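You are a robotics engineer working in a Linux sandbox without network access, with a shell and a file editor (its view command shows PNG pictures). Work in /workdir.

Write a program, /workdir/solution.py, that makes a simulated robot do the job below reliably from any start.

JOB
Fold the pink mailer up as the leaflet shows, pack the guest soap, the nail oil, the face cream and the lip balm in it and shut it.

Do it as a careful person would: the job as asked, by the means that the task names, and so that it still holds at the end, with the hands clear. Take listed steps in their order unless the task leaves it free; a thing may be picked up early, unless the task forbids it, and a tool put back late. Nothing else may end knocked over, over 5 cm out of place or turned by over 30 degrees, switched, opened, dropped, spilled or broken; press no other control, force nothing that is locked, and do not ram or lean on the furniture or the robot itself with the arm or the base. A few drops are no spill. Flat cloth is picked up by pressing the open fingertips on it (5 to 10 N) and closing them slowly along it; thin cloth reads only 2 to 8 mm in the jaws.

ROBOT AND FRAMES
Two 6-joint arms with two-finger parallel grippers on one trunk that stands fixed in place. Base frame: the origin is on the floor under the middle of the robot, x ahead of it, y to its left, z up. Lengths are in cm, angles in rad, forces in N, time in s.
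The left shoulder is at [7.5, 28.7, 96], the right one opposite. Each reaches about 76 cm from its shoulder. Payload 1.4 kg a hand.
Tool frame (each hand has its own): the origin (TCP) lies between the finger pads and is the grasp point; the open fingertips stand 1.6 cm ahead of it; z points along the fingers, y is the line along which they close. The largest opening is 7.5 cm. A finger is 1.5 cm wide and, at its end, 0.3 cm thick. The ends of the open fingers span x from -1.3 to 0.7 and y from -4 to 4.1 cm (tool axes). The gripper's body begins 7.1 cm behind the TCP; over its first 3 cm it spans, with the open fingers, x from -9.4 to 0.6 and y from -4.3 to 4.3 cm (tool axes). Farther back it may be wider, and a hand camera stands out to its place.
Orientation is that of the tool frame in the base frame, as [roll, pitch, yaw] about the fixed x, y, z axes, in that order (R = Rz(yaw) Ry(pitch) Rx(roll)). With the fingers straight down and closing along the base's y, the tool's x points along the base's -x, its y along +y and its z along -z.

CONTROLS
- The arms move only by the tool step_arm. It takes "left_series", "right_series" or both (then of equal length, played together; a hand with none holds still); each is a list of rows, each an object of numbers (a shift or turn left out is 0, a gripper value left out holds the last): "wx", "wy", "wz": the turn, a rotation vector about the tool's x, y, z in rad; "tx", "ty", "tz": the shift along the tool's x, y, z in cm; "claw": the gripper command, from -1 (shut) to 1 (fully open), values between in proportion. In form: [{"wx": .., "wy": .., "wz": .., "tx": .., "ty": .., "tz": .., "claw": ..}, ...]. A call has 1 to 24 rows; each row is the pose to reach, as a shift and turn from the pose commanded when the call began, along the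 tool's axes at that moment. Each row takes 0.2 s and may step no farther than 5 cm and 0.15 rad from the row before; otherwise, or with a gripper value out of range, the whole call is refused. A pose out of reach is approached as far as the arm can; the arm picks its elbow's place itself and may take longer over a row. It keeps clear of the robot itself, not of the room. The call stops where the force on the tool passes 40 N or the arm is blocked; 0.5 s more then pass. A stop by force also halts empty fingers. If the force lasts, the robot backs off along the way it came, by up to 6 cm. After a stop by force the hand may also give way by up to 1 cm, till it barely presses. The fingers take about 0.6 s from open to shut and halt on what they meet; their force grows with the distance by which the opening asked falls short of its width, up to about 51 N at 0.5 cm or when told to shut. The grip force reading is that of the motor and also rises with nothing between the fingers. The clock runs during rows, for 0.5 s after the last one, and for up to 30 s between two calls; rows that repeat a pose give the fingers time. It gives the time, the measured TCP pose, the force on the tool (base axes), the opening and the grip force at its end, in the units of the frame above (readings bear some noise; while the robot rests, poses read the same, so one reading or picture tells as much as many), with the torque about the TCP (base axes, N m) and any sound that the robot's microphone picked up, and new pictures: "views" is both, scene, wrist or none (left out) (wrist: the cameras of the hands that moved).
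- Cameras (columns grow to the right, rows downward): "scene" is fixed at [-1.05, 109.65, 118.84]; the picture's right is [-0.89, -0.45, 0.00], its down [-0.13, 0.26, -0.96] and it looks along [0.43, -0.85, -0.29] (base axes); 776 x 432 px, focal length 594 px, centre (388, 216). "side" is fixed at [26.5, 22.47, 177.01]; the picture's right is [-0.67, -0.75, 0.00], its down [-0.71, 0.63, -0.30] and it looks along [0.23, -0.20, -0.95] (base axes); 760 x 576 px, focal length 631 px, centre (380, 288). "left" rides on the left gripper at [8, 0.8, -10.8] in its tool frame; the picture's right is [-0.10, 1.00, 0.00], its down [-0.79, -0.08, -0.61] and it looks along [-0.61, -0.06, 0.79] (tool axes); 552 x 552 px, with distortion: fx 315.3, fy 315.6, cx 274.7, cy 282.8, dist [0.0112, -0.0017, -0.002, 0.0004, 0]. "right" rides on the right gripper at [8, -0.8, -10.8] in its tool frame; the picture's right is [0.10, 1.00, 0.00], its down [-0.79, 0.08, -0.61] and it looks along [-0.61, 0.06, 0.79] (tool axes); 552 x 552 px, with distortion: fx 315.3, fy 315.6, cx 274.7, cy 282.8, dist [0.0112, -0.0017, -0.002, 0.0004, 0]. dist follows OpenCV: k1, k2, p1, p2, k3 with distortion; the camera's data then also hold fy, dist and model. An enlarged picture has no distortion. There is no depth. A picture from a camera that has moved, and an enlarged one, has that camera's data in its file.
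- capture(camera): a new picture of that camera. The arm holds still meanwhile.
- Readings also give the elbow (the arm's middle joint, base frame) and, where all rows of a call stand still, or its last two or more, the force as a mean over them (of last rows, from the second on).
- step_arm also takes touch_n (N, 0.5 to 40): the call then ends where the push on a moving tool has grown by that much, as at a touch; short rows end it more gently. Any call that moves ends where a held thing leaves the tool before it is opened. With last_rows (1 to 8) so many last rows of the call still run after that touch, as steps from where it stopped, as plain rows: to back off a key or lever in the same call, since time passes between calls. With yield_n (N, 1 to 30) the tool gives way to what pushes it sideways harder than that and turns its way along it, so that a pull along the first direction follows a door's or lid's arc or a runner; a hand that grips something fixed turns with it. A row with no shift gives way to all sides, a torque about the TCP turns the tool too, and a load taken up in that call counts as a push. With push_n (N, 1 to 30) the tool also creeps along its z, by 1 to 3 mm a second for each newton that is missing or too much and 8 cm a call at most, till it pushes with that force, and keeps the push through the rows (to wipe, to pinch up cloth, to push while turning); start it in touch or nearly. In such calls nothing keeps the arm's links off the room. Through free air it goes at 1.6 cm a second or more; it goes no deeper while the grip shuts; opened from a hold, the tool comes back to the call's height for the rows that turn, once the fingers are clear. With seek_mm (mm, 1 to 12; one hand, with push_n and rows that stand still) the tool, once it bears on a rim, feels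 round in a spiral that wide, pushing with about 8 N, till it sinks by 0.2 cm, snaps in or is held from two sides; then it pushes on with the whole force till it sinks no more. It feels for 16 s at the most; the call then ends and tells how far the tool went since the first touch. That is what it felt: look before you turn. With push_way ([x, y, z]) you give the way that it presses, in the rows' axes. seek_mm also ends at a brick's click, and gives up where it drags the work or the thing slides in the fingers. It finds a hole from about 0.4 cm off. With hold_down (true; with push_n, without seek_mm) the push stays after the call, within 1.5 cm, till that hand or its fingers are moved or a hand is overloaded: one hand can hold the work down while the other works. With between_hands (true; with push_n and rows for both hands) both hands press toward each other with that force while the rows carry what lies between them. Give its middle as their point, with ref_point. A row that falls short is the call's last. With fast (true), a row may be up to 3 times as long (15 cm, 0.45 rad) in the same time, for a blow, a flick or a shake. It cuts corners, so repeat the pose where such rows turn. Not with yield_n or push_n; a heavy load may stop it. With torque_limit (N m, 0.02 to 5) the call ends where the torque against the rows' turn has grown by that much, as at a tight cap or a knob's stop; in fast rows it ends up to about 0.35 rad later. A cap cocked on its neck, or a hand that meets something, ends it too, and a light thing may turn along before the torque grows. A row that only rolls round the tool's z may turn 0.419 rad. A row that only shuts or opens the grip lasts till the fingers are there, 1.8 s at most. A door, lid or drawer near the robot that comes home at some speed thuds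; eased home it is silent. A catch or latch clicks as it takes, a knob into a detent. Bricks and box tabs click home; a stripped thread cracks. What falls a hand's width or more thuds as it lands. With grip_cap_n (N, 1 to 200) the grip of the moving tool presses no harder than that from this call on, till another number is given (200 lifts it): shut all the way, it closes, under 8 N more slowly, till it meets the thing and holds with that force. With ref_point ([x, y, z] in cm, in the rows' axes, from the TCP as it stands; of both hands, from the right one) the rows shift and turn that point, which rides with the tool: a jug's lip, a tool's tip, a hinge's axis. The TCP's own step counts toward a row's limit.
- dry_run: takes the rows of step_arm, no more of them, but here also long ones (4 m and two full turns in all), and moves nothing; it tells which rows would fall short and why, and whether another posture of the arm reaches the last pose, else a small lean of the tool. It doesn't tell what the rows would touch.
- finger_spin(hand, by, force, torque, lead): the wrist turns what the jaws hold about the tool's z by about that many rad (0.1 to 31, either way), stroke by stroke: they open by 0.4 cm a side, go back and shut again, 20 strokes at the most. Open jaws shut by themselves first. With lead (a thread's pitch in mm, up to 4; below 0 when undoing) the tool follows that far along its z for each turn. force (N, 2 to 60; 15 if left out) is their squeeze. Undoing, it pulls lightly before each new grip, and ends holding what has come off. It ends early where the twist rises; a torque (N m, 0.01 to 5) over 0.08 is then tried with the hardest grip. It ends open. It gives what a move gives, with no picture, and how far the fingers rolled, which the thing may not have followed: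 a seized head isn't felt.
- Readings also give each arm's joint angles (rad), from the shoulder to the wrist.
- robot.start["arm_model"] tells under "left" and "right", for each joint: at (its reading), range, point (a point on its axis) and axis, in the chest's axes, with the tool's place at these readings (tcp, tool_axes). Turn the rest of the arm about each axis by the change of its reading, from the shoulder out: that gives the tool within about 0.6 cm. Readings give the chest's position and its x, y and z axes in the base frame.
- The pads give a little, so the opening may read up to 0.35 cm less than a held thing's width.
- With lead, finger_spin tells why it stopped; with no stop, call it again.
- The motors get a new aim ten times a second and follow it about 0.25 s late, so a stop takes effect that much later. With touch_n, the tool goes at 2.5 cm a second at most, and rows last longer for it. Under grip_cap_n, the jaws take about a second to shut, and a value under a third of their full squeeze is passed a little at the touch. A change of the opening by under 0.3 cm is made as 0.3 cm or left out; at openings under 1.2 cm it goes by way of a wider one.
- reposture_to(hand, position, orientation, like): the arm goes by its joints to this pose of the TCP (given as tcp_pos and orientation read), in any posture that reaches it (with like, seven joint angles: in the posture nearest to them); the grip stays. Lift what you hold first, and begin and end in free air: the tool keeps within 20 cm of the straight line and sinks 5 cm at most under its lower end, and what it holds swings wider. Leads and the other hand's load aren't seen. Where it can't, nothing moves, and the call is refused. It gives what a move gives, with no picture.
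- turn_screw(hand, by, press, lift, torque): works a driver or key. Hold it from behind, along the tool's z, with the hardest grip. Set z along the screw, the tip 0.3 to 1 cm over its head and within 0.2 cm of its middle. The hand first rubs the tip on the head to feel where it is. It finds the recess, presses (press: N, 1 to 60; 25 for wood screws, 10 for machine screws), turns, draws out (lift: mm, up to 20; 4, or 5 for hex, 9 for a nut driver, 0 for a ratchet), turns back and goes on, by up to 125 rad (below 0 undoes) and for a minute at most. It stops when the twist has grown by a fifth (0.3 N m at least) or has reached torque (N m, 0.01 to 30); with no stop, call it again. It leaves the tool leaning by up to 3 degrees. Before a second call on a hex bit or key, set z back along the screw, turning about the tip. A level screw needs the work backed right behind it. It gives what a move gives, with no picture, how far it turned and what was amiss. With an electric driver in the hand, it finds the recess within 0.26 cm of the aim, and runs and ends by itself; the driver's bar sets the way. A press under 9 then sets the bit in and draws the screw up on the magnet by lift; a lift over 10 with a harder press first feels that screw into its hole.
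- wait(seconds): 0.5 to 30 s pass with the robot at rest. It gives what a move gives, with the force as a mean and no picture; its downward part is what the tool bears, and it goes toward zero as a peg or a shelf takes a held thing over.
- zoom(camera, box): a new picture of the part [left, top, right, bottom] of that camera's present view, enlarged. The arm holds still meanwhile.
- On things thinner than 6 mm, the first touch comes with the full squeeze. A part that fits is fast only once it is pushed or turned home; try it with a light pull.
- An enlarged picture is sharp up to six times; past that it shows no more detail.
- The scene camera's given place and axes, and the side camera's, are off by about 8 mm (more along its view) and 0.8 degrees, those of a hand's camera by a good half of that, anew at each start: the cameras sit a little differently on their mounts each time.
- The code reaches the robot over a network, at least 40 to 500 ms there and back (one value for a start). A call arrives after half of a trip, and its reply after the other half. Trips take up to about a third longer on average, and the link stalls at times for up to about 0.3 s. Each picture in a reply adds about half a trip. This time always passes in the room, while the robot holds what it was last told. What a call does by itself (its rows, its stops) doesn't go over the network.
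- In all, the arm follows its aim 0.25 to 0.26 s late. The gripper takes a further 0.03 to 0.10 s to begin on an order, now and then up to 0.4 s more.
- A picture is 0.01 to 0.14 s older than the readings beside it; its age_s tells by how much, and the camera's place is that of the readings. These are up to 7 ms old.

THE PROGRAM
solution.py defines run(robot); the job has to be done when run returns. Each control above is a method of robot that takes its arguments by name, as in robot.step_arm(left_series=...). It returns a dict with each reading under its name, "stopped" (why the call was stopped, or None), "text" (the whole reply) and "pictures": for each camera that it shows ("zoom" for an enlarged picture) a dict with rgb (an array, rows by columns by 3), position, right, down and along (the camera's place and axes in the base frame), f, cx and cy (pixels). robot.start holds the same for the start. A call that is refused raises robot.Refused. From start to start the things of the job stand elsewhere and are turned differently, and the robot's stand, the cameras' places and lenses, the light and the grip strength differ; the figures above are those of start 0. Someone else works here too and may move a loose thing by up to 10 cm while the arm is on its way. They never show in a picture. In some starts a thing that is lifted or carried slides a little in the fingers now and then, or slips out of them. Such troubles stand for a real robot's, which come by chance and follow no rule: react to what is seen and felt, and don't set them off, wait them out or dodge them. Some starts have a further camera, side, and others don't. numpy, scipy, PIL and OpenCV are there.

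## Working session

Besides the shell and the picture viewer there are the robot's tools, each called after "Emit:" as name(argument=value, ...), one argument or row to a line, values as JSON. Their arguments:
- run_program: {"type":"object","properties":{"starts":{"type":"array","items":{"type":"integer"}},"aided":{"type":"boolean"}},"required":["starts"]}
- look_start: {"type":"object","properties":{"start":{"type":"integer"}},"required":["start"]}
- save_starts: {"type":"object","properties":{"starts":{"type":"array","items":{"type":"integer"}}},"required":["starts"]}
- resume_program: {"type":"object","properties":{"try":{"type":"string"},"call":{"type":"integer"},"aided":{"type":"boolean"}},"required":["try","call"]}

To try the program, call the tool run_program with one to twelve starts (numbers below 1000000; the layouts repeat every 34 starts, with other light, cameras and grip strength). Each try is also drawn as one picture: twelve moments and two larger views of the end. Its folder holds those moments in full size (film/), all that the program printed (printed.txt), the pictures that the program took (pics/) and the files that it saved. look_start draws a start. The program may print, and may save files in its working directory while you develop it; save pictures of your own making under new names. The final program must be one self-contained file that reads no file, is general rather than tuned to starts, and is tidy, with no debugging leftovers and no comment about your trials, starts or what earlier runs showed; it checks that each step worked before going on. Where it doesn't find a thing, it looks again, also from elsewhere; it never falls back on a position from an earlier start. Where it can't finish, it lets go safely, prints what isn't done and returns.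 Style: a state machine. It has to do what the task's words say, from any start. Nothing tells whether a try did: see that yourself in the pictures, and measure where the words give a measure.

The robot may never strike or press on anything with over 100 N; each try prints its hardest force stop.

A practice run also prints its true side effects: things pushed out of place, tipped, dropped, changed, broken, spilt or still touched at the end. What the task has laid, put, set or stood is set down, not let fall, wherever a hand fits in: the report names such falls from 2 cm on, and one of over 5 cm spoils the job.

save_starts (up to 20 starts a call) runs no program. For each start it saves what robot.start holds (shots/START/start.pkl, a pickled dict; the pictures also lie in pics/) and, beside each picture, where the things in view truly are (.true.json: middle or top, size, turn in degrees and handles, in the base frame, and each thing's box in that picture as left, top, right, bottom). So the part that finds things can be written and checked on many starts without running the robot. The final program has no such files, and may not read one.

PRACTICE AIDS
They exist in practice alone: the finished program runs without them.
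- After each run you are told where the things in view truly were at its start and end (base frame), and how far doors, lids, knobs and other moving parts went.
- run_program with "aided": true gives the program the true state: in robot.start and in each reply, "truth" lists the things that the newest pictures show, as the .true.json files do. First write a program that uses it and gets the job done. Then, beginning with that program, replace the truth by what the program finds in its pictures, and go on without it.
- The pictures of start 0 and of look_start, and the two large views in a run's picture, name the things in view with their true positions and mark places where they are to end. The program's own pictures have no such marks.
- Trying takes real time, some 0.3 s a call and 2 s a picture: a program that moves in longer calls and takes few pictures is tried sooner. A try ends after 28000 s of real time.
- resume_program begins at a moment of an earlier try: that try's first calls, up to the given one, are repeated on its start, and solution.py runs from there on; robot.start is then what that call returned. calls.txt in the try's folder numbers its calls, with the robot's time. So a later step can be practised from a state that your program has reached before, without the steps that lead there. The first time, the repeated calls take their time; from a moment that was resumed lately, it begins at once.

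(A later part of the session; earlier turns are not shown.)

```bash
cd /workdir && cat src/e_rig.py src/c_vision.py
```

```text
# ---------------------------------------------------------------- moving

class Arm:
    """One arm's model and what it was last told."""

    def __init__(self, hand, start):
        self.hand = hand
        self.read(start)
        picture = start['pictures'][hand]
        camera = shift(*picture['position'])
        camera[:3, :3] = Rotation.from_matrix(np.array([picture[k] for k in ('right', 'down', 'along')]).T).as_matrix()
        self.model = ArmModel(hand, inv(tool_pose(hand, self.q)) @ camera)
        self.balance = WhiteBalance()
        self.lags = [np.array([0.25, 0.84, 0.49, 0.55, 0.46, 0.44]) * DEG]
        self.opening = self.jaws
        self.forget_aim()

    def read(self, reply):
        pose = shift(*reply[f'{self.hand}_tcp_pos'])
        pose[:3, :3] = Rotation.from_euler('xyz', reply[f'{self.hand}_orientation']).as_matrix()
        self.q = joint_angles(self.hand, pose)
        if np.isnan(self.q).any():
            self.q = np.delete(reply[f'{self.hand}_joint angles'], 2)
        self.jaws = reply[f'{self.hand}_opening']

    def forget_aim(self):
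        self.aim, self.told, self.way, self.adrift = self.q, self.q, np.zeros(6), True

    @property
    def pose(self):
        return self.model.tool(self.q, self.way)

    @property
    def aimed_pose(self):
        return self.model.tool(self.aim)

    def balls(self):
        return arm_balls(self.model, self.q, self.jaws)

    def orders(self, path):
        """The angles to ask for along a path: each joint is led by as much as its friction holds it back."""
        lead = np.median(self.lags, 0) - self.model.errors[ArmModel.BACKLASH]
        orders = []
        for q in path:
            self.way = np.where(np.abs(q - self.aim) > 2e-4, np.sign(q - self.aim), self.way)
            self.aim = q
            orders.append(np.clip(q + lead * self.way, JOINT_LOW + 0.01, JOINT_HIGH - 0.01))
        return np.array(orders)


def strides(poses):
    """The shift and the turn from each pose to the next."""
    six = as_six(inv(poses[:-1]) @ poses[1:])
    return np.linalg.norm(six[:, :3], axis=1), np.linalg.norm(six[:, 3:], axis=1)


def subdivided(rows, counts):
    """The rows after the first, with each step cut into so many equal ones."""
    return np.concatenate([np.linspace(a, b, int(n) + 1)[1:] for a, b, n in zip(rows[:-1], rows[1:], counts)])


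class Rig:
    """Moves the arms along true poses and takes views."""

    def __init__(self, robot):
        self.robot = robot
        self.arms = {hand: Arm(hand, robot.start) for hand in SIDE}
        self.room = Room()
        self.random = np.random.default_rng(0)
        self.reply = robot.start

    def note(self, reply):
        self.reply = reply
        for arm in self.arms.values():
            arm.read(reply)

    def view(self, hand, picture=None):
        arm = self.arms[hand]
        picture = picture or self.robot.capture(camera=hand)['pictures'][hand]
        balls = np.r_[np.c_[arm.balls(), BALL_RADII + 0.35][BEHIND_TIP < 10],
                      np.c_[self.arms[OTHER[hand]].balls(), BALL_RADII + 0.5]]
        return View(picture, arm.balance, hand, arm.q, arm.way, arm.model.camera(arm.q, arm.way), balls)

    def wait(self, seconds):
        self.note(self.robot.wait(seconds=float(seconds)))

    def play(self, paths):
        """Runs paths of rows (six joint angles and the opening), one for each hand that moves."""
        length = max(len(path) for path in paths.values())
        orders, counts = {}, np.ones(length)
        for hand, path in paths.items():
            arm = self.arms[hand]
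            path = np.asarray(path)[np.minimum(np.arange(length), len(path) - 1)]
            if joint_room(path[:, :6]).min() < -0.03:
                raise Trouble(f'the {hand} arm cannot reach')
            orders[hand] = np.r_[[[*arm.told, arm.opening]], np.c_[arm.orders(path[:, :6]), path[:, 6]]]
            far, turned = strides(tool_pose(hand, orders[hand][:, :6]))
            counts = np.maximum(counts, np.ceil(np.maximum(far / 4.6, turned / 0.14)))
        orders = {hand: subdivided(rows, counts) for hand, rows in orders.items()}
        for first in range(0, int(counts.sum()), 24):
            series = {}
            for hand, rows in orders.items():
                arm, rows = self.arms[hand], rows[first:first + 24]
                steps = as_six(inv(tool_pose(hand, arm.told)) @ tool_pose(hand, rows[:, :6]))
                claws = np.clip(2 * rows[:, 6] / WIDE - 1, -1, 1)
                series[f'{hand}_series'] = [dict(zip(('tx', 'ty', 'tz', 'wx', 'wy', 'wz', 'claw'), map(float, row)))
                                            for row in np.c_[steps, claws]]
                arm.told, arm.opening = rows[-1, :6], rows[-1, 6]
            self.note(self.robot.step_arm(**series))
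            if self.reply['stopped'] or 'hand out of reach' in self.reply['text']:
                for hand in orders:
                    self.arms[hand].forget_aim()
                raise Trouble(f'a move was cut short: {self.reply["stopped"] or "out of reach"}')

    def clearance(self, hand, q, opening, mailer=None):
        """For each posture, the smallest gap to the room, the other arm and the card."""
        balls = arm_balls(self.arms[hand].model, q, opening)
        gap = np.min([self.room.gaps(balls).min(-1), body_gap(balls), gap_between(balls, self.arms[OTHER[hand]].balls()) - 1.5], 0)
        if mailer is not None:
            gap = np.minimum(gap, (mailer.distance(balls) - BALL_RADII).min(-1))
        return gap

    def route(self, hand, goal, opening, mailer=None, margin=1.5):
        """A path of joint angles through free air to the goal."""
        arm = self.arms[hand]
        ends = np.array([arm.aim, goal])
        end_poses, end_gaps = arm.model.tool(ends), self.clearance(hand, ends, opening, mailer)
        best, shortest = None, np.inf
        for attempt in range(1500):
            stops = ends
            if attempt:
                size = min(0.3 + attempt / 60, 1.6)
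                moves = size * (self.random.normal(0, 6, (2, 3)) + [-5, 3 * SIDE[hand], 8])
                vias = arm.model.joints(shift(*moves.T) @ end_poses)
                vias = vias + self.random.uniform(0, 0.4) * (vias[::-1] - vias) * self.random.integers(0, 2, (2, 1))
                if np.isnan(vias).any():
                    continue
                stops = np.r_[ends[:1], np.clip(vias, JOINT_LOW + 0.06, JOINT_HIGH - 0.06), ends[1:]]
            fine = np.r_[stops[:1], subdivided(stops, [12] * (len(stops) - 1))]
            far, turned = strides(tool_pose(hand, fine))
            time = np.r_[0, np.cumsum(np.maximum(far / 3.0, turned / 0.11) + 1e-6)]
            if time[-1] < shortest:
                ticks = np.linspace(0, time[-1], 2 * int(np.ceil(time[-1])) + 1)
                path = np.array([np.interp(ticks, time, column) for column in fine.T]).T
                needed = np.minimum(margin, np.minimum(end_gaps[0] + 0.3 * ticks, end_gaps[1] + 0.3 * ticks[::-1]) - 0.3)
                if (self.clearance(hand, path, opening, mailer) >= needed).all():
                    best, shortest, found_at = path[2::2], time[-1], attempt if best is None else found_at
            if best is not None and (attempt == 0 or attempt > found_at + 25):
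                return best
        if best is None:
            raise Trouble(f'the {hand} arm finds no free way')
        return best

    def travel(self, hand, goal, opening=None, mailer=None, margin=1.5):
        opening = self.arms[hand].opening if opening is None else opening
        path = self.route(hand, goal, opening, mailer, margin)
        path = np.r_[path, path[-1:]]
        self.play({hand: np.c_[path, np.full(len(path), opening)]})
        self.anchor(hand)

    def anchor(self, hand):
        """Rows count from the pose last commanded; after one fell short, that pose is set anew."""
        arm = self.arms[hand]
        if arm.adrift:
            pose = tool_pose(hand, arm.told)
            with contextlib.suppress(self.robot.Refused):
                self.note(self.robot.reposture_to(
                    hand=hand, position=pose[:3, 3].tolist(), like=np.insert(arm.told, 2, 0).tolist(),
                    orientation=Rotation.from_matrix(pose[:3, :3]).as_euler('xyz').tolist()))
                arm.adrift = False

    def viewpoints(self, hand, target, distances, mailer=None, margin=4.0, count=1500):
        """Free postures from which the hand's camera sees the target over the fingers."""
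        model = self.arms[hand].model
        bearing = np.arctan2(target[1] - 30 * SIDE[hand], target[0] - 6)
        pitch, lean, roll = self.random.uniform([-60, -40, -100], [25, 40, 100], (count, 3)).T * DEG
        tools = turn(EZ, bearing) @ turn(EY, pitch) @ turn(EX, lean) @ turn(EZ, roll) @ DOWN
        sight = self.random.uniform(*distances, (count, 1)) * unit(np.array([0, -0.25, 1]))
        aimed = apply(tools @ model.camera_mount, sight[:, None])[:, 0]
        q = model.joints(shift(*(target - aimed).T) @ tools)
        q = q[ease(q) > 0.1]
        return q[self.clearance(hand, q, WIDE, mailer) > margin]


# ---------------------------------------------------------------- seeing

def disc(radius):
    return cv2.getStructuringElement(cv2.MORPH_ELLIPSE, (2 * radius + 1, 2 * radius + 1))


def grown(mask, radius):
    return cv2.dilate(mask.astype(np.uint8), disc(radius)) > 0


def opened(mask, radius):
    return cv2.morphologyEx(mask.astype(np.uint8), cv2.MORPH_OPEN, disc(radius)) > 0


def sample(image, pixels, outside=0.0):
    """Reads an image between its pixels."""
    return ndimage.map_coordinates(image, [pixels[..., 1], pixels[..., 0]], np.float32, order=1, cval=outside)


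def tints(rgb):
    """Red against green, blue against green, and brightness."""
    smooth = cv2.GaussianBlur(rgb.astype(np.float32), (0, 0), 1.0) + 2
    return np.log(smooth[..., 0] / smooth[..., 1]), np.log(smooth[..., 2] / smooth[..., 1]), smooth.mean(2)


class WhiteBalance:
    """Takes a camera's colour cast from the grey table, which fills most of its pictures."""

    def __init__(self):
        self.counts = np.zeros((30, 50))

    def correct(self, rgb):
        red, blue, light = tints(rgb)
        lit = (light > 90) & (light < 235)
        self.counts += np.histogram2d(red[lit], blue[lit], self.counts.shape, [[-0.17, 0.13], [-0.25, 0.25]])[0]
        i, j = np.unravel_index(cv2.GaussianBlur(self.counts, (0, 0), 1.5).argmax(), self.counts.shape)
        return rgb * np.exp([0.165 - 0.01 * i, 0, 0.245 - 0.01 * j]).astype(np.float32)


class View:
    """A hand camera's picture, without distortion and colour cast, and the camera's true pose."""

    def __init__(self, picture, balance, hand, q, way, pose, robot_balls):
        self.hand, self.q, self.way, self.pose = hand, q, way, pose
        self.focal = picture['f']
        self.centre = np.array([picture['cx'], picture['cy']]) - 0.5
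        lens = np.array([[self.focal, 0, self.centre[0]], [0, picture.get('fy', self.focal), self.centre[1]], [0, 0, 1]])
        plain = lens.copy()
        plain[1, 1] = self.focal
        rgb = cv2.undistort(np.ascontiguousarray(picture['rgb']), lens, np.array(picture.get('dist', np.zeros(5))), None, plain)
        self.rgb = balance.correct(rgb)
        red, blue, light = tints(self.rgb)
        robot = np.zeros(light.shape, np.uint8)
        for pixel, depth, radius in zip(*self.project(robot_balls[:, :3]), robot_balls[:, 3]):
            if depth > 3:
                cv2.circle(robot, tuple(int(c) for c in pixel), int(self.focal * radius / depth), 1, -1)
        self.pink = (red > 0.12) & (blue > -0.1) & (blue < 0.75 * red) & (light > np.where(robot, 65, 30))
        self.wood = (red > 0.06) & (blue < -0.17) & (light > 60)
        self.hidden = grown((opened((light < 80) & ~self.pink, 4) | (rgb.max(2) == 0) | (robot > 0)) & ~self.pink, 3)

    def project(self, points):
        local = (points - self.pose[:3, 3]) @ self.pose[:3, :3]
        return local[..., :2] / np.maximum(local[..., 2:], 0.01) * self.focal + self.centre, local[..., 2]

    def on_level(self, pixels, height):
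        """Where the rays through these pixels meet a level plane."""
        rays = np.c_[(pixels - self.centre) / self.focal, np.ones(len(pixels))] @ self.pose[:3, :3].T
        return self.pose[:3, 3] + rays * (height - self.pose[2, 3]) / np.minimum(rays[:, 2:], -1e-3)

    def from_above(self, image, outside=0.0):
        """The image laid on the table's grid."""
        return sample(image, self.project(GRID)[0], outside)


GRID = np.stack(np.meshgrid(np.arange(0.0, 105), np.arange(-70.0, 85), [TABLE], indexing='ij'), -1)[:, :, 0]


def find_flat_blank(views):
    """The place of the flat blank that fits the pink in the views best, and the share of it that is seen."""
    pink = sum(view.from_above(view.pink) for view in views)
    seen = sum(1 - view.from_above(view.hidden, 1.0) for view in views)
    evidence = np.pad((2 * pink - seen) / np.maximum(seen, 1), 29).astype(np.float32)
    patch = np.stack(np.meshgrid(np.arange(-29.0, 30), np.arange(-29.0, 30), [0.0], indexing='ij'), -1)[:, :, 0]
    best = (-1.0, None)
    for yaw in np.arange(-180, 180, 3) * DEG:
        shape = (panel_at(patch @ turn(EZ, yaw)[:3, :3]) != 255).astype(np.float32)
        score = cv2.matchTemplate(evidence, shape, cv2.TM_CCORR) / shape.sum()
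        cell = np.unravel_index(score.argmax(), score.shape)
        if score[cell] > best[0]:
            best = (score[cell], np.array([*GRID[cell][:2], yaw]))
    return best[1], best[0]


def card_hits(frames, eye, points):
    """For each panel, at which fraction of the way from the eye to each point the ray meets it; inf if not."""
    back = inv(frames)
    start, end = apply(back, eye[None]), apply(back, points)
    fraction = start[..., 2] / (start[..., 2] - end[..., 2] + 1e-9)
    meets = panel_at(start + fraction[..., None] * (end - start)) == np.arange(len(frames))[:, None]
    return np.where(meets & (fraction > 0), fraction, np.inf)


class Edges:
    """The points of the mailer's edges that a view should show."""

    def __init__(self, mailer, view):
        self.frames = mailer.frames()
        eye = view.pose[:3, 3]
        frames = self.frames[RIM_PANEL]
        point = apply(frames, RIM_POINT[:, None])[:, 0]
        outward, normal = np.einsum('nij,nj->ni', frames[:, :3, :3], RIM_OUT), frames[:, :3, 2]
        across = unit(np.cross(point - eye, np.cross(normal, outward)))
        across *= np.sign((across * outward).sum(1))[:, None]
        point = point + CARD / 2 * np.sign((across * normal).sum(1))[:, None] * normal
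        pixel, depth = view.project(point)
        shown = (depth > 3) & (sample(view.hidden, pixel, 1.0) < 0.01)
        point, across, pixel, depth, panel, cut = (a[shown] for a in (point, across, pixel, depth, RIM_PANEL, RIM_CUT))
        reach = np.linalg.norm(point - eye, axis=1)
        inside = card_hits(self.frames, eye, point - 0.12 * across)
        inside[panel, np.arange(len(panel))] = np.inf
        beside = card_hits(self.frames, eye, point + across * (4.5 * depth / view.focal)[:, None])
        outline, behind = np.isinf(beside.min(0)), self.frames[beside.argmin(0)]
        stands_out = (np.abs(((point - behind[:, :3, 3]) * behind[:, :3, 2]).sum(1)) > 0.6) & (beside.min(0) > 1)
        shown = ((inside.min(0) - 1) * reach > -0.3) & (outline | stands_out)
        self.point, self.across, self.pixel, self.panel, self.outline = (
            a[shown] for a in (point, across, pixel, panel, outline))
        step = (view.project(self.point + 0.01 * self.across)[0] - self.pixel) / 0.01
        self.scale, self.normal = np.linalg.norm(step, axis=1), unit(step)

    def profiles(self, image, offsets, outside=0.0):
        return sample(image, self.pixel[:, None] + offsets[:, None] * self.normal[:, None], outside)

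    def search(self, view, reach):
        """How many pixels outward each edge truly lies, and which of them were found."""
        rows = np.arange(len(self.pixel))
        if reach > 4:
            offsets = np.arange(-reach - 4.0, reach + 5)
            pink = self.profiles(view.pink, offsets)
            bare = 1 - pink - 3 * self.profiles(view.hidden, offsets, 1.0)
            n = len(offsets)
            step = sum(pink[:, 4 - k:n - 4 - k] + bare[:, 4 + k:n - 4 + k] for k in range(1, 5)) / 8
            best = (step - 0.15 * np.abs(offsets[4:-4]) / reach).argmax(1)
            return offsets[4:-4][best], self.outline & (step[rows, best] > 0.8)
        offsets = np.arange(-reach - 2, reach + 2.01, 0.25)
        red, green, blue = (ndimage.gaussian_filter1d(self.profiles(view.rgb[..., k], offsets), 2.5) for k in range(3))
        red, green, blue = (c[:, :-8] - c[:, 8:] for c in (red, green, blue))
        step = np.where(self.outline[:, None], np.hypot(red - green, blue - green), np.abs(red + green + blue) / 3)
        weight = np.maximum(step - 0.7 * step.max(1, keepdims=True), 1e-9)
        found = (weight * offsets[4:-4]).sum(1) / weight.sum(1)
        return found, (step.max(1) > 8) & (np.abs(found) < reach)

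    def slopes(self, mailer, view):
        """How the edges move in the picture with the mailer's place, its creases and the camera's pose."""
        pull = self.across * self.scale[:, None]
        moment = np.cross(self.point, pull)
        axes = np.einsum('nij,nj->ni', self.frames[:, :3, :3], CREASE_AXIS)
        pivots = apply(self.frames, CREASE_AT[:, None])[:, 0]
        by_crease = (moment @ axes.T - pull @ np.cross(axes, pivots).T) * MOVES_WITH[self.panel]
        by_place = np.c_[pull[:, :2], np.cross(self.point - mailer.pose[:3, 3], pull)[:, 2]]
        by_camera = -np.c_[pull @ view.pose[:3, :3], np.cross(self.point - view.pose[:3, 3], pull) @ view.pose[:3, :3]]
        return np.c_[by_place, by_crease], by_camera


def locate_camera(mailer, view):
    """The camera's pose in the frame of a mailer of known shape and its information matrix, or None."""
    for reach in (40, 30, 20, 14, 8, 5, 3, 3, 3):
        edges = Edges(mailer, view)
        miss, found = edges.search(view, reach)
        if found.sum() < 50:
            return None
        miss, slopes = miss[found], edges.slopes(mailer, view)[1][found]
        noise = reach / 3 if reach > 4 else 0.5
        damping = np.diag([1, 1, 1, 100, 100, 100]) * (1 if reach > 10 else 0.01)
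        change = np.zeros(6)
        for _ in range(4):
            weighted = slopes.T / (noise**2 + (miss - slopes @ change)**2)
            information = weighted @ slopes
            change = np.linalg.solve(information + damping, weighted @ miss)
        view.pose = view.pose @ nudge(change)
    if (np.abs(miss - slopes @ change) < 0.8).sum() < 0.7 * len(found):
        return None
    return inv(mailer.pose) @ view.pose, information


def refine(mailer, views, spread, reaches=(12, 8, 5, 3, 3, 2)):
    """Fits place and creases, whose errors have about this spread, to the edges in the views."""
    spread = np.r_[spread, np.tile([0.05] * 3 + [0.12 * DEG] * 3, len(views))]
    total, count = np.zeros(len(spread)), 3 + len(NAMES)
    for reach in reaches:
        misses, rows = [], []
        for k, view in enumerate(views):
            edges = Edges(mailer, view)
            miss, found = edges.search(view, reach)
            slopes = np.zeros((len(miss), len(spread)))
            slopes[:, :count], slopes[:, count + 6 * k:count + 6 * k + 6] = edges.slopes(mailer, view)
            misses.append(miss[found])
            rows.append(slopes[found])
        miss, slopes, change = np.concatenate(misses), np.concatenate(rows), np.zeros(len(spread))
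        for noise in np.array([3, 2, 1, 1]) * (reach / 3 if reach > 4 else 0.5):
            weighted = slopes.T / (noise**2 + (miss - slopes @ change)**2) / 4
            information = weighted @ slopes + np.diag(spread**-2.0)
            change = np.linalg.solve(information, weighted @ miss - total / spread**2)
        total[:count] += change[:count]
        mailer = Mailer(mailer.place + change[:3], mailer.angles + change[3:count])
    return mailer, np.sqrt(np.diag(inv(information)))[:count]


class Calibration:
    """Fits the errors of both arms to views of the flat blank, which may lie elsewhere from view to view."""

    def __init__(self, models):
        self.models = models
        self.views, self.poses, self.weights, self.spots = [], [], [], []
        self.places = []

    def add(self, view, moved=False):
        """Takes in a view; tells whether it showed the blank well enough."""
        place, share = find_flat_blank([view])
        located = locate_camera(Mailer(place), view) if share > 0.3 else None
        if located is None:
            view.pose = self.models[view.hand].camera(view.q, view.way)
            return False
        scatter = 9 * inv(located[1]) + np.diag([0.03] * 3 + [0.1 * DEG] * 3)**2
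        self.views.append(view)
        self.poses.append(located[0])
        self.weights.append(inv(np.linalg.cholesky(scatter)))
        self.spots.append(self.spots[-1] + moved if self.spots else 0)
        best = self._fit(np.array(self.spots))
        if best[0] > 60 + 12 * len(self.views):
            order = np.arange(len(self.spots))
            splits = [self._fit(self.spots + (order >= k)) for k in order[1:] if self.spots[k] == self.spots[k - 1]]
            best = min([best] + [fit for fit in splits if fit[0] < 0.6 * best[0]], key=lambda fit: fit[0])
        self.misfit, self.spots, self.places, errors = best
        for model, found in zip(self.models.values(), errors):
            model.errors = found
        for seen in self.views:
            seen.pose = self.models[seen.hand].camera(seen.q, seen.way)
        return True

    def count(self, hand):
        return sum(view.hand == hand for view in self.views)

    def _fit(self, spots):
        poses, weights = np.array(self.poses), np.array(self.weights)
        q, way = np.array([v.q for v in self.views]), np.array([v.way for v in self.views])
        own = [np.array([v.hand == hand for v in self.views]) for hand in self.models]

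        def unpack(x):
            return ArmModel.USUAL + ArmModel.SPREAD * x[:72].reshape(2, 36), x[72:].reshape(-1, 3)

        def cameras(errors):
            result = np.zeros_like(poses)
            for model, rows, guess in zip(self.models.values(), own, errors):
                result[rows] = model.camera(q[rows], way[rows], guess)
            return result

        def misses(x):
            errors, places = unpack(x)
            six = as_six(inv(on_table(places)[spots] @ poses) @ cameras(errors))
            return np.r_[np.einsum('nij,nj->ni', weights, six).ravel(), x[:72]]

        blanks = cameras([ArmModel.USUAL] * 2) @ inv(poses)
        firsts = blanks[np.searchsorted(spots, np.arange(spots[-1] + 1))]
        x = np.r_[np.zeros(72), np.c_[firsts[:, :2, 3], np.arctan2(firsts[:, 1, 0], firsts[:, 0, 0])].ravel()]
        for _ in range(3):
            miss = misses(x)
            slopes = np.array([misses(x + step) - miss for step in 1e-5 * np.eye(len(x))]).T / 1e-5
            x = x - np.linalg.lstsq(slopes, miss, rcond=None)[0]
        errors, places = unpack(x)
        return (misses(x)**2).sum(), [int(spot) for spot in spots], places, errors
```

```bash
cd /workdir; cat dev/x.py dev/t0.py mk.sh rs.sh lg.sh
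```

```text
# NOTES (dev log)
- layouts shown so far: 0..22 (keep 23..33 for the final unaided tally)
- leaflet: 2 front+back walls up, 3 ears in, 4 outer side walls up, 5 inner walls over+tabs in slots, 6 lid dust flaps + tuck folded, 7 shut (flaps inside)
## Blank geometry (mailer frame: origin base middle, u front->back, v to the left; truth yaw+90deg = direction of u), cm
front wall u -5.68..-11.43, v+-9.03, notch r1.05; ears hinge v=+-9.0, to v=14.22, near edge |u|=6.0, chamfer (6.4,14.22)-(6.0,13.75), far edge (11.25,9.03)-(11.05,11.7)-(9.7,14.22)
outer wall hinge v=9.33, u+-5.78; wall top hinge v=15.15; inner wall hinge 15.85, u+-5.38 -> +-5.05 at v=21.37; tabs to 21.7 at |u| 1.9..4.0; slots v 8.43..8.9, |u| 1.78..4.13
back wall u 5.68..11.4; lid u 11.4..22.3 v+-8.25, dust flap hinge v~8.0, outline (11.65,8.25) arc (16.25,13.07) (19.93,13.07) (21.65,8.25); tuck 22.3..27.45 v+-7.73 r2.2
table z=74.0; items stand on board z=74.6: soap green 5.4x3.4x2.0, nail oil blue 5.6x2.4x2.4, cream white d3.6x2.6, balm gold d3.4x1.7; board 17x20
./mk.sh dev/eN.py builds an experiment (dev/head,kin,devc); dev/cam.py project/rectify

import traceback, time, base64, zlib
def calibrate(rig, cal, hand, count):
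    arm=rig.arms[hand]; views=[]
    target=apply(on_table(cal.places[-1]),np.array([[5.,0,0]]))[0]
    for far in (32,38,45,55,70):
        q=rig.viewpoints(hand,target,(far-10,far))
        if len(q)>200: break
    chosen=[arm.aim]
    for k in range(count):
        d=np.linalg.norm((q[:,None]-np.array(chosen))*[1,1,1,1,1,.6],axis=2).min(1); chosen.append(q[d.argmax()])
    chosen=chosen[1:]
    while chosen:
        g=chosen.pop(int(np.argmin([np.abs(c-arm.aim).max() for c in chosen])))
        rig.travel(hand,g,WIDE,margin=3); arm.lags.append((arm.told-arm.q)*arm.way)
        v=rig.view(hand); ok=cal.add(v); views.append(v)
        log(' ',hand,ok,round(cal.misfit),pp(cal.places[-1]),'track',(arm.pose-arm.aimed_pose)[:3,3])
    return views
def full_truth(b):
    r=b.rig.robot; m=b.mailer; T={}
    for P,size in ((m.pose[:3,3],45),(apply(m.frames()[3],np.array([[21.,0,0]]))[0],16),(apply(m.pose,np.array([[0,12.,2]]))[0],12),(apply(m.pose,np.array([[0,-12.,2]]))[0],12)):
        if len(true_angles(list(T.values())))==16: break
        for t in zoom(r,'side' if b.side else 'scene',P,size).get('truth') or []: T[t['name']]=t
    return list(T.values())
def checkpoint(b,tag):
    d=dict(arms={h:{k:(v if k not in('model','balance') else v.__dict__) for k,v in a.__dict__.items()} for h,a in b.rig.arms.items()},room={k:v.astype(np.float16) if k!='free' else v for k,v in b.rig.room.__dict__.items() if k!='near'},mailer=b.mailer.__dict__,holder=b.holder,held=b.held,off=b.off,side=b.side)
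    open(f'ck{b.rig.robot.n:03d}.txt','w').write(base64.b85encode(zlib.compress(pickle.dumps(d))).decode()); log('CHECKPOINT',b.rig.robot.n,tag)
def restore(robot,txt):
    d=pickle.loads(zlib.decompress(base64.b85decode(txt))); rig=Rig.__new__(Rig); rig.robot=Spy(robot); rig.random=np.random.default_rng(1); rig.reply=robot.start; rig.arms={}
    for h,x in d['arms'].items():
        a=rig.arms[h]=Arm.__new__(Arm); a.__dict__.update(x); a.model=ArmModel(h,None); a.model.__dict__.update(x['model']); a.balance=WhiteBalance(); a.balance.__dict__.update(x['balance']); a.read(robot.start)
    rig.room=Room(); rig.room.__dict__.update(d['room']); rig.room.set_heights(np.where(rig.room.depth<0,-5,rig.room.heights))
    b=DevBench(rig); b.mailer=Mailer(d['mailer']['place'],d['mailer']['angles']); b.holder=d['holder']; b.held=d.get('held'); b.off=d['off']; b.side=d['side']; return b
class DevBench(Bench):
    def make(b,st,p):
        log(plan_text(st,p),'call',b.rig.robot.n); Bench.make(b,st,p)
    def look(b,tag='',n=2):
        rig=b.rig; T=full_truth(b); p=true_place(T); A=true_angles(T)
        if p is not None: P=b.off@on_table(p); p=np.array([*P[:2,3],np.arctan2(P[1,0],P[0,0])])
        b.mailer=m=b.mailer.changed(A,p); hand='right' if b.holder=='left' else 'left'; arm=rig.arms[hand]; views=[]; t=apply(m.pose,np.array([[2.,0,4]]))[0]
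        for far in (36,45,60):
            q=rig.viewpoints(hand,t,(far-10,far),m)
            if len(q)>30: break
        for k in range(n):
            q=rig.random.permutation(q); rig.travel(hand,q[np.argmin(np.abs(q[:6]-arm.aim).max(1))],WIDE,m); views.append(rig.view(hand)); pickle.dump(m.__dict__,open(f'true{rig.robot.n:03d}.pkl','wb'))
        f,sd=refine(m,views,np.r_[.5,.5,2*DEG,[3*DEG]*17],(5,3,3,2))
        log(f'{rig.robot.t:.0f}s',tag,'true',pp(p),brief(A),'missing',16-len(A),'\n     fit',pp(f.place-m.place),brief({k:f[k]-m[k] for k in NAMES}))
        b.mailer=m.changed({k:f[k] for k in NAMES[1:] if k not in A},f.place); checkpoint(b,tag)
def setup(robot):
    robot=Spy(robot); rig=Rig(robot); cal=Calibration({h:a.model for h,a in rig.arms.items()}); p0=true_place(robot.truth)
    views=[rig.view(h,robot.start['pictures'][h]) for h in SIDE]; cal.add(views[0])
    rig.travel('right',PARKED['right']); views+=calibrate(rig,cal,'left',7)
    for t in ((55,-15),(66,18),(48,52),(30,22)):
        t=np.array([*t,TABLE]); q=rig.viewpoints('left',t,(35,60)); c=rig.arms['left'].model.camera(q)[:,:3,3]
        rig.travel('left',q[np.argmax(unit(c-t)[:,2]+c[:,2]/100-.1*np.abs(q-rig.arms['left'].aim).max(1))],margin=3); views.append(rig.view('left')); cal.add(views[-1])
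    rig.travel('left',PARKED['left']); views+=calibrate(rig,cal,'right',8)
    for v in views: v.pose=rig.arms[v.hand].model.camera(v.q,v.way)
    b=DevBench(rig); b.mailer=Mailer(cal.places[-1]); rig.room.survey(views,b.mailer); b.off=b.mailer.pose@inv(on_table(p0)); b.side='side' in robot.start['pictures']
    log('true',pp(p0),'est',pp(b.mailer.place),'edge',-rig.room.depth[0,70]); checkpoint(b,'calibrated'); return b
def run(robot):
    try: main(robot)
    except Exception: log(traceback.format_exc()); print(traceback.format_exc()[-300:])
exec(open('/workdir/dev/off.py').read()); exec(open('/workdir/dev/twin.py').read())
def fmap(rig,st,places=((34,8),(40,8),(46,8),(40,18),(46,25)),yaws=range(-120,150,20)):
    t=time.time(); P=Planner(rig,st); print('ways',(st.gaps>0).sum(),'/',st.count,'holds',len(P.holds[0]) if P.holds else 0,f'{time.time()-t:.1f}s'); t=time.time()
    print('        ',' '.join(f'{y:5d}' for y in yaws))
    for x,y in places:
        ps=[P.plan(np.array([x,y,a*DEG]),4) for a in yaws]; print(f'{x:3d} {y:3d} ',' '.join('    -' if p is None else f'{p.hand[0]}{-p.score:4.2f}' for p in ps))
    print(f'{time.time()-t:.1f}s')
def bench_for(n,angles={},place=None):
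    tw,rig=twin_rig(n); b=Bench(rig); tw.put(tw.mailer().changed(angles,None if place is None else np.array(place)*[1,1,DEG])); tw.wait(1); b.mailer=tw.mailer()
    def look(*a): b.mailer=tw.mailer(); tw.say()
    b.look=look; mk=b.make
    def make(st,p): print(plan_text(st,p)); b.before(); mk(st,p)
    b.make=make; b.before=lambda:0
    for h in SIDE: rig.travel(h,PARKED[h])
    return tw,rig,b
#!/bin/bash
cd /workdir; cat src/[a-j]_*.py dev/dbg.py "$@" > solution.py
#!/bin/bash
# ./rs.sh RUN CALL file...   builds a solution.py that resumes from a checkpoint
cd /workdir; R=$1; C=$(printf %03d $2); shift; shift; ./mk.sh dev/x.py dev/m.py "$@"; echo "CK=r'''$(cat runs/$R/ck$C.txt)'''" >> solution.py
#!/bin/bash
cd /workdir; N=$(ls runs | tail -1 | cut -c1-3); for d in runs/${1:-$N}_*; do echo "== $d"; cat $d/log.txt; done
```

```bash
cd /workdir && cat dev/dbg.py dev/tw.py; cat /tmp/a.py; cat dev/f4.py
```

```text
import pickle
np.set_printoptions(precision=2, suppress=True, linewidth=200)
def log(*a):
    if log.echo: print(*a)
    else:
        with open('log.txt','a') as f: print(*a,file=f)
log.echo=False
class Spy:
    """counts calls, keeps truth"""
    def __init__(s, robot): s.r=robot; s.start=robot.start; s.n=0; s.truth=robot.start.get('truth'); s.Refused=robot.Refused; s.t=0
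    def __getattr__(s, k):
        f=getattr(s.r,k)
        def g(**kw):
            s.n+=1; r=f(**kw)
            if r.get('pictures'): s.truth=r.get('truth')
            s.t=r.get('time_s',s.t)
            for l in r['text'].split('\n'):
                if any(w in l.lower() for w in ('sound','heard','click','thud','short')): log('   [call',s.n,']',l[:200])
            return r
        return g
_view=Rig.view
def _saving_view(self, hand, picture=None):
    picture = picture or self.robot.capture(camera=hand)['pictures'][hand]
    v=_view(self,hand,picture); p=dict(picture); p['rgb']=cv2.imencode('.jpg',p['rgb'],[cv2.IMWRITE_JPEG_QUALITY,97,cv2.IMWRITE_JPEG_SAMPLING_FACTOR,cv2.IMWRITE_JPEG_SAMPLING_FACTOR_444])[1]
    if not getattr(self.robot,'twin',0) == 1:
        pickle.dump(dict(pic=p,hand=hand,q=v.q,way=v.way,pose=v.pose,own=self.arms[hand].balls(),other=self.arms[OTHER[hand]].balls(),counts=self.arms[hand].balance.counts,truth=self.robot.truth,jaws=self.arms[hand].jaws),open(f'view{self.robot.n:03d}{hand[0]}.pkl','wb'))
    return v
Rig.view=_saving_view
Spy.twin=0
def true_place(truth):
    T={t['name']:t for t in truth or []}
    if 'pink mailer' not in T: return None
    m=T['pink mailer']; A=[];B=[]
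    for n,p in (('front wall',(-5.68,0)),('back wall',(5.68,0)),('right outer wall',(0,-9.33)),('left outer wall',(0,9.33))):
        if 'pink mailer '+n in T: A.append(complex(*p)); B.append(complex(*T['pink mailer '+n]['pivot'][:2]))
    if len(A)<2: return np.array([*m['centre'][:2],wrap((m['yaw']+90)*DEG)])
    A=np.array(A+[0]);B=np.array(B+[complex(*m['centre'][:2])]); yaw=np.angle(((B-B.mean())*np.conj(A-A.mean())).sum()); c=B.mean()-A.mean()*np.exp(1j*yaw)
    return np.array([c.real,c.imag,yaw])
TN={'front wall':'front','back wall':'back','lid':'lid','tuck flap':'tuck'}
for _s in SIDE: TN.update({f'{_s} front ear':f'{_s} front ear',f'{_s} back ear':f'{_s} back ear',f'{_s} outer wall':f'{_s} outer',f'{_s} wall top':f'{_s} top',f'{_s} inner wall':f'{_s} inner',f'{_s} lid wing':f'{_s} wing'})
def true_angles(truth): return {TN[t['name'][12:]]:t['now'] for t in truth or [] if 'now' in t and t['name'][12:] in TN}
def brief(d): return ' '.join(f"{''.join(w[0] for w in k.split()) if ' ' in k else k}={v:.0f}" for k,v in d.items() if abs(v)>=1)
def pp(p): return 'None' if p is None else f'({p[0]:.2f} {p[1]:.2f} {p[2]/DEG:.1f})'
def zoom(robot, cam, P, size):
    if not hasattr(zoom,'c'): zoom.c={}
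    if cam not in zoom.c: zoom.c[cam]=robot.start['pictures'].get(cam) or robot.capture(camera=cam)['pictures'][cam]
    c=zoom.c[cam]; Q=np.array([c['right'],c['down'],c['along']])@(np.array(P)-c['position'])
    x,y=c['f']*Q[0]/Q[2]+c['cx'],c['f']*Q[1]/Q[2]+c['cy']; H,W=c['rgb'].shape[:2]
    w=c['f']*size/Q[2]/2; hh=w*H/W; x=min(max(x,w),W-w); y=min(max(y,hh),H-hh)
    return robot.zoom(camera=cam,box=[int(x-w),int(y-hh),int(x+w),int(y+hh)])
def hzoom(rig,h,P,size):
    a=rig.arms[h]; c=rig.robot.start['pictures'].get(h) or dict(f=315,cx=276,cy=276); Q=apply(inv(a.model.camera(a.q,a.way)),np.array([P]))[0]
    x,y=c['f']*Q[0]/Q[2]+c['cx'],c['f']*Q[1]/Q[2]+c['cy']; w=c['f']*size/Q[2]/2; x,y=np.clip([x,y],w,552-w)
    return rig.robot.zoom(camera=h,box=[int(x-w),int(y-w),int(x+w),int(y+w)])

def pose_text(P): return f"{np.round((P@[0,0,TIP,1])[:3],1).tolist()} up{np.round(-P[:3,2]*10).astype(int).tolist()} cam{np.round(P[:3,0]*10).astype(int).tolist()}".replace(', ',',')
def plan_text(st,p): return f"   plan {p.hand} {p.score:.2f} {pose_text(st.keys[1].pose[p.way])}"+('' if p.hold is None else f" hold {pose_text(p.hold[0])} {p.hold[1]:.1f}")
# run the current solution.py (a resume program) on the twin: python dev/tw.py LAYOUT
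exec(open('/workdir/solution.py').read()); import sys,os,glob; exec(open('/workdir/dev/twin.py').read()); log.echo=True; os.chdir('/tmp')
tw=Twin(int(sys.argv[1])); _r=restore; Spy.twin=1; checkpoint=lambda *a:0
def restore(robot,txt):
    b=_r(robot,txt); b.off=np.eye(4); b.side=False
    for k,(h,a) in enumerate(b.rig.arms.items()):
        q=joint_angles(h,a.model.tool(a.aim)) if b.holder!=h else PARKED[h]; a.model.errors[:]=0; tw.d.qpos[tw.qa[h]:][:6]=tw.d.ctrl[8*k:][:6]=a.q=a.aim=a.told=q; tw.cmd[h]=tool_pose(h,q)
    tw.put(b.mailer); b.rig.note(tw.wait(.5)); return b
try: main(tw)
finally: tw.save(4,20)
exec(open('/workdir/dev/t0.py').read())
n=int(sys.argv[1]); tw,rig,b=bench_for(n); tw.say(); t=time.time()
b.perform(turning_page,75); b.look(); print(time.time()-t)
b.perform(raising_front,150,10); b.look(); print(time.time()-t)
b.perform(raising_back,'left',148,10); b.look(); print(time.time()-t)
def main(robot):
    b=restore(robot,CK); m=Man(b); rig=b.rig; L,R='left','right'
    m.to(L,5,0,3,-90,0,0,0,7); b.holder=L
    m.go(L,D(z=.2),D(fz=-5),D(fu=-3.5),D(u=0),D(fu=0),D(fz=0),D(z=3),pace=.6); m.see('dragged',h=L); m.reframe(); b.holder=None; checkpoint(b,'dragged')
    m.to(L,12,6,3,-90,0,-25,0,7); b.holder=L; m.go(L,D(z=.4),D(fz=-15),pace=.6)
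    m.f[R]=1; m.to(R,-12.3,-5,2,90,15,-20,0,7.5); m.go(R,D(z=-1.3),D(u=-11.1),D(fu=3),pace=.5); m.see('in',(-9,-4,1),12,h=R)
    E=lambda a,r,c,d=1.3: D(u=c-r*np.cos(a*DEG)+.26*d,z=r*np.sin(a*DEG)-d)
    for a in (5,10,20,30,45,60,70):
        m.go(R,D(E(a,17.1,5.68),fu=max(3-a/20,.7)),pace=.5); m.see(a,(-3,-4,4),30,h=R)
    m.go(R,*[D(E(a,17.1,5.68),fu=0) for a in (60,45,30,15,0)],D(u=-12.6),pace=.7); m.see('back',(-3,-4,4),30,h=R)
    m.go(L,D(fz=0),D(z=2,u=11.5),D(z=9,u=8),pace=.4); m.see('released'); m.reframe(); checkpoint(b,'page')
    m.go(L,D(u=2.5,v=7,op=4,pt=-30),D(z=.4),D(fz=-15),pace=.6)
    m.go(R,D(u=-12.3,z=-1.3),D(u=-11.1),D(fu=4),pace=.5)
    for a in (10,20,35,50):
        m.go(R,D(E(a,5.75,-5.68),fu=4-a/25,fz=1),pace=.3); m.see(a,(-9,-4,1),12,h=R)
    for a in (70,90,110):
        p=b.mailer.by_crease('front',3,4.6,a)[0]; m.go(R,D(u=p[0],z=p[2]+.2,fu=2*np.sin(a*DEG),fz=2*np.cos(a*DEG),op=4),pace=.5); m.see(a,(-7,0,2),25,h=R)
    m.go(R,D(u=-6,z=4.6,fu=0,fz=0),D(u=-10,z=3.5),D(u=-11),D(z=8)); m.see('rest',(-7,0,2),25); checkpoint(b,'front')
```

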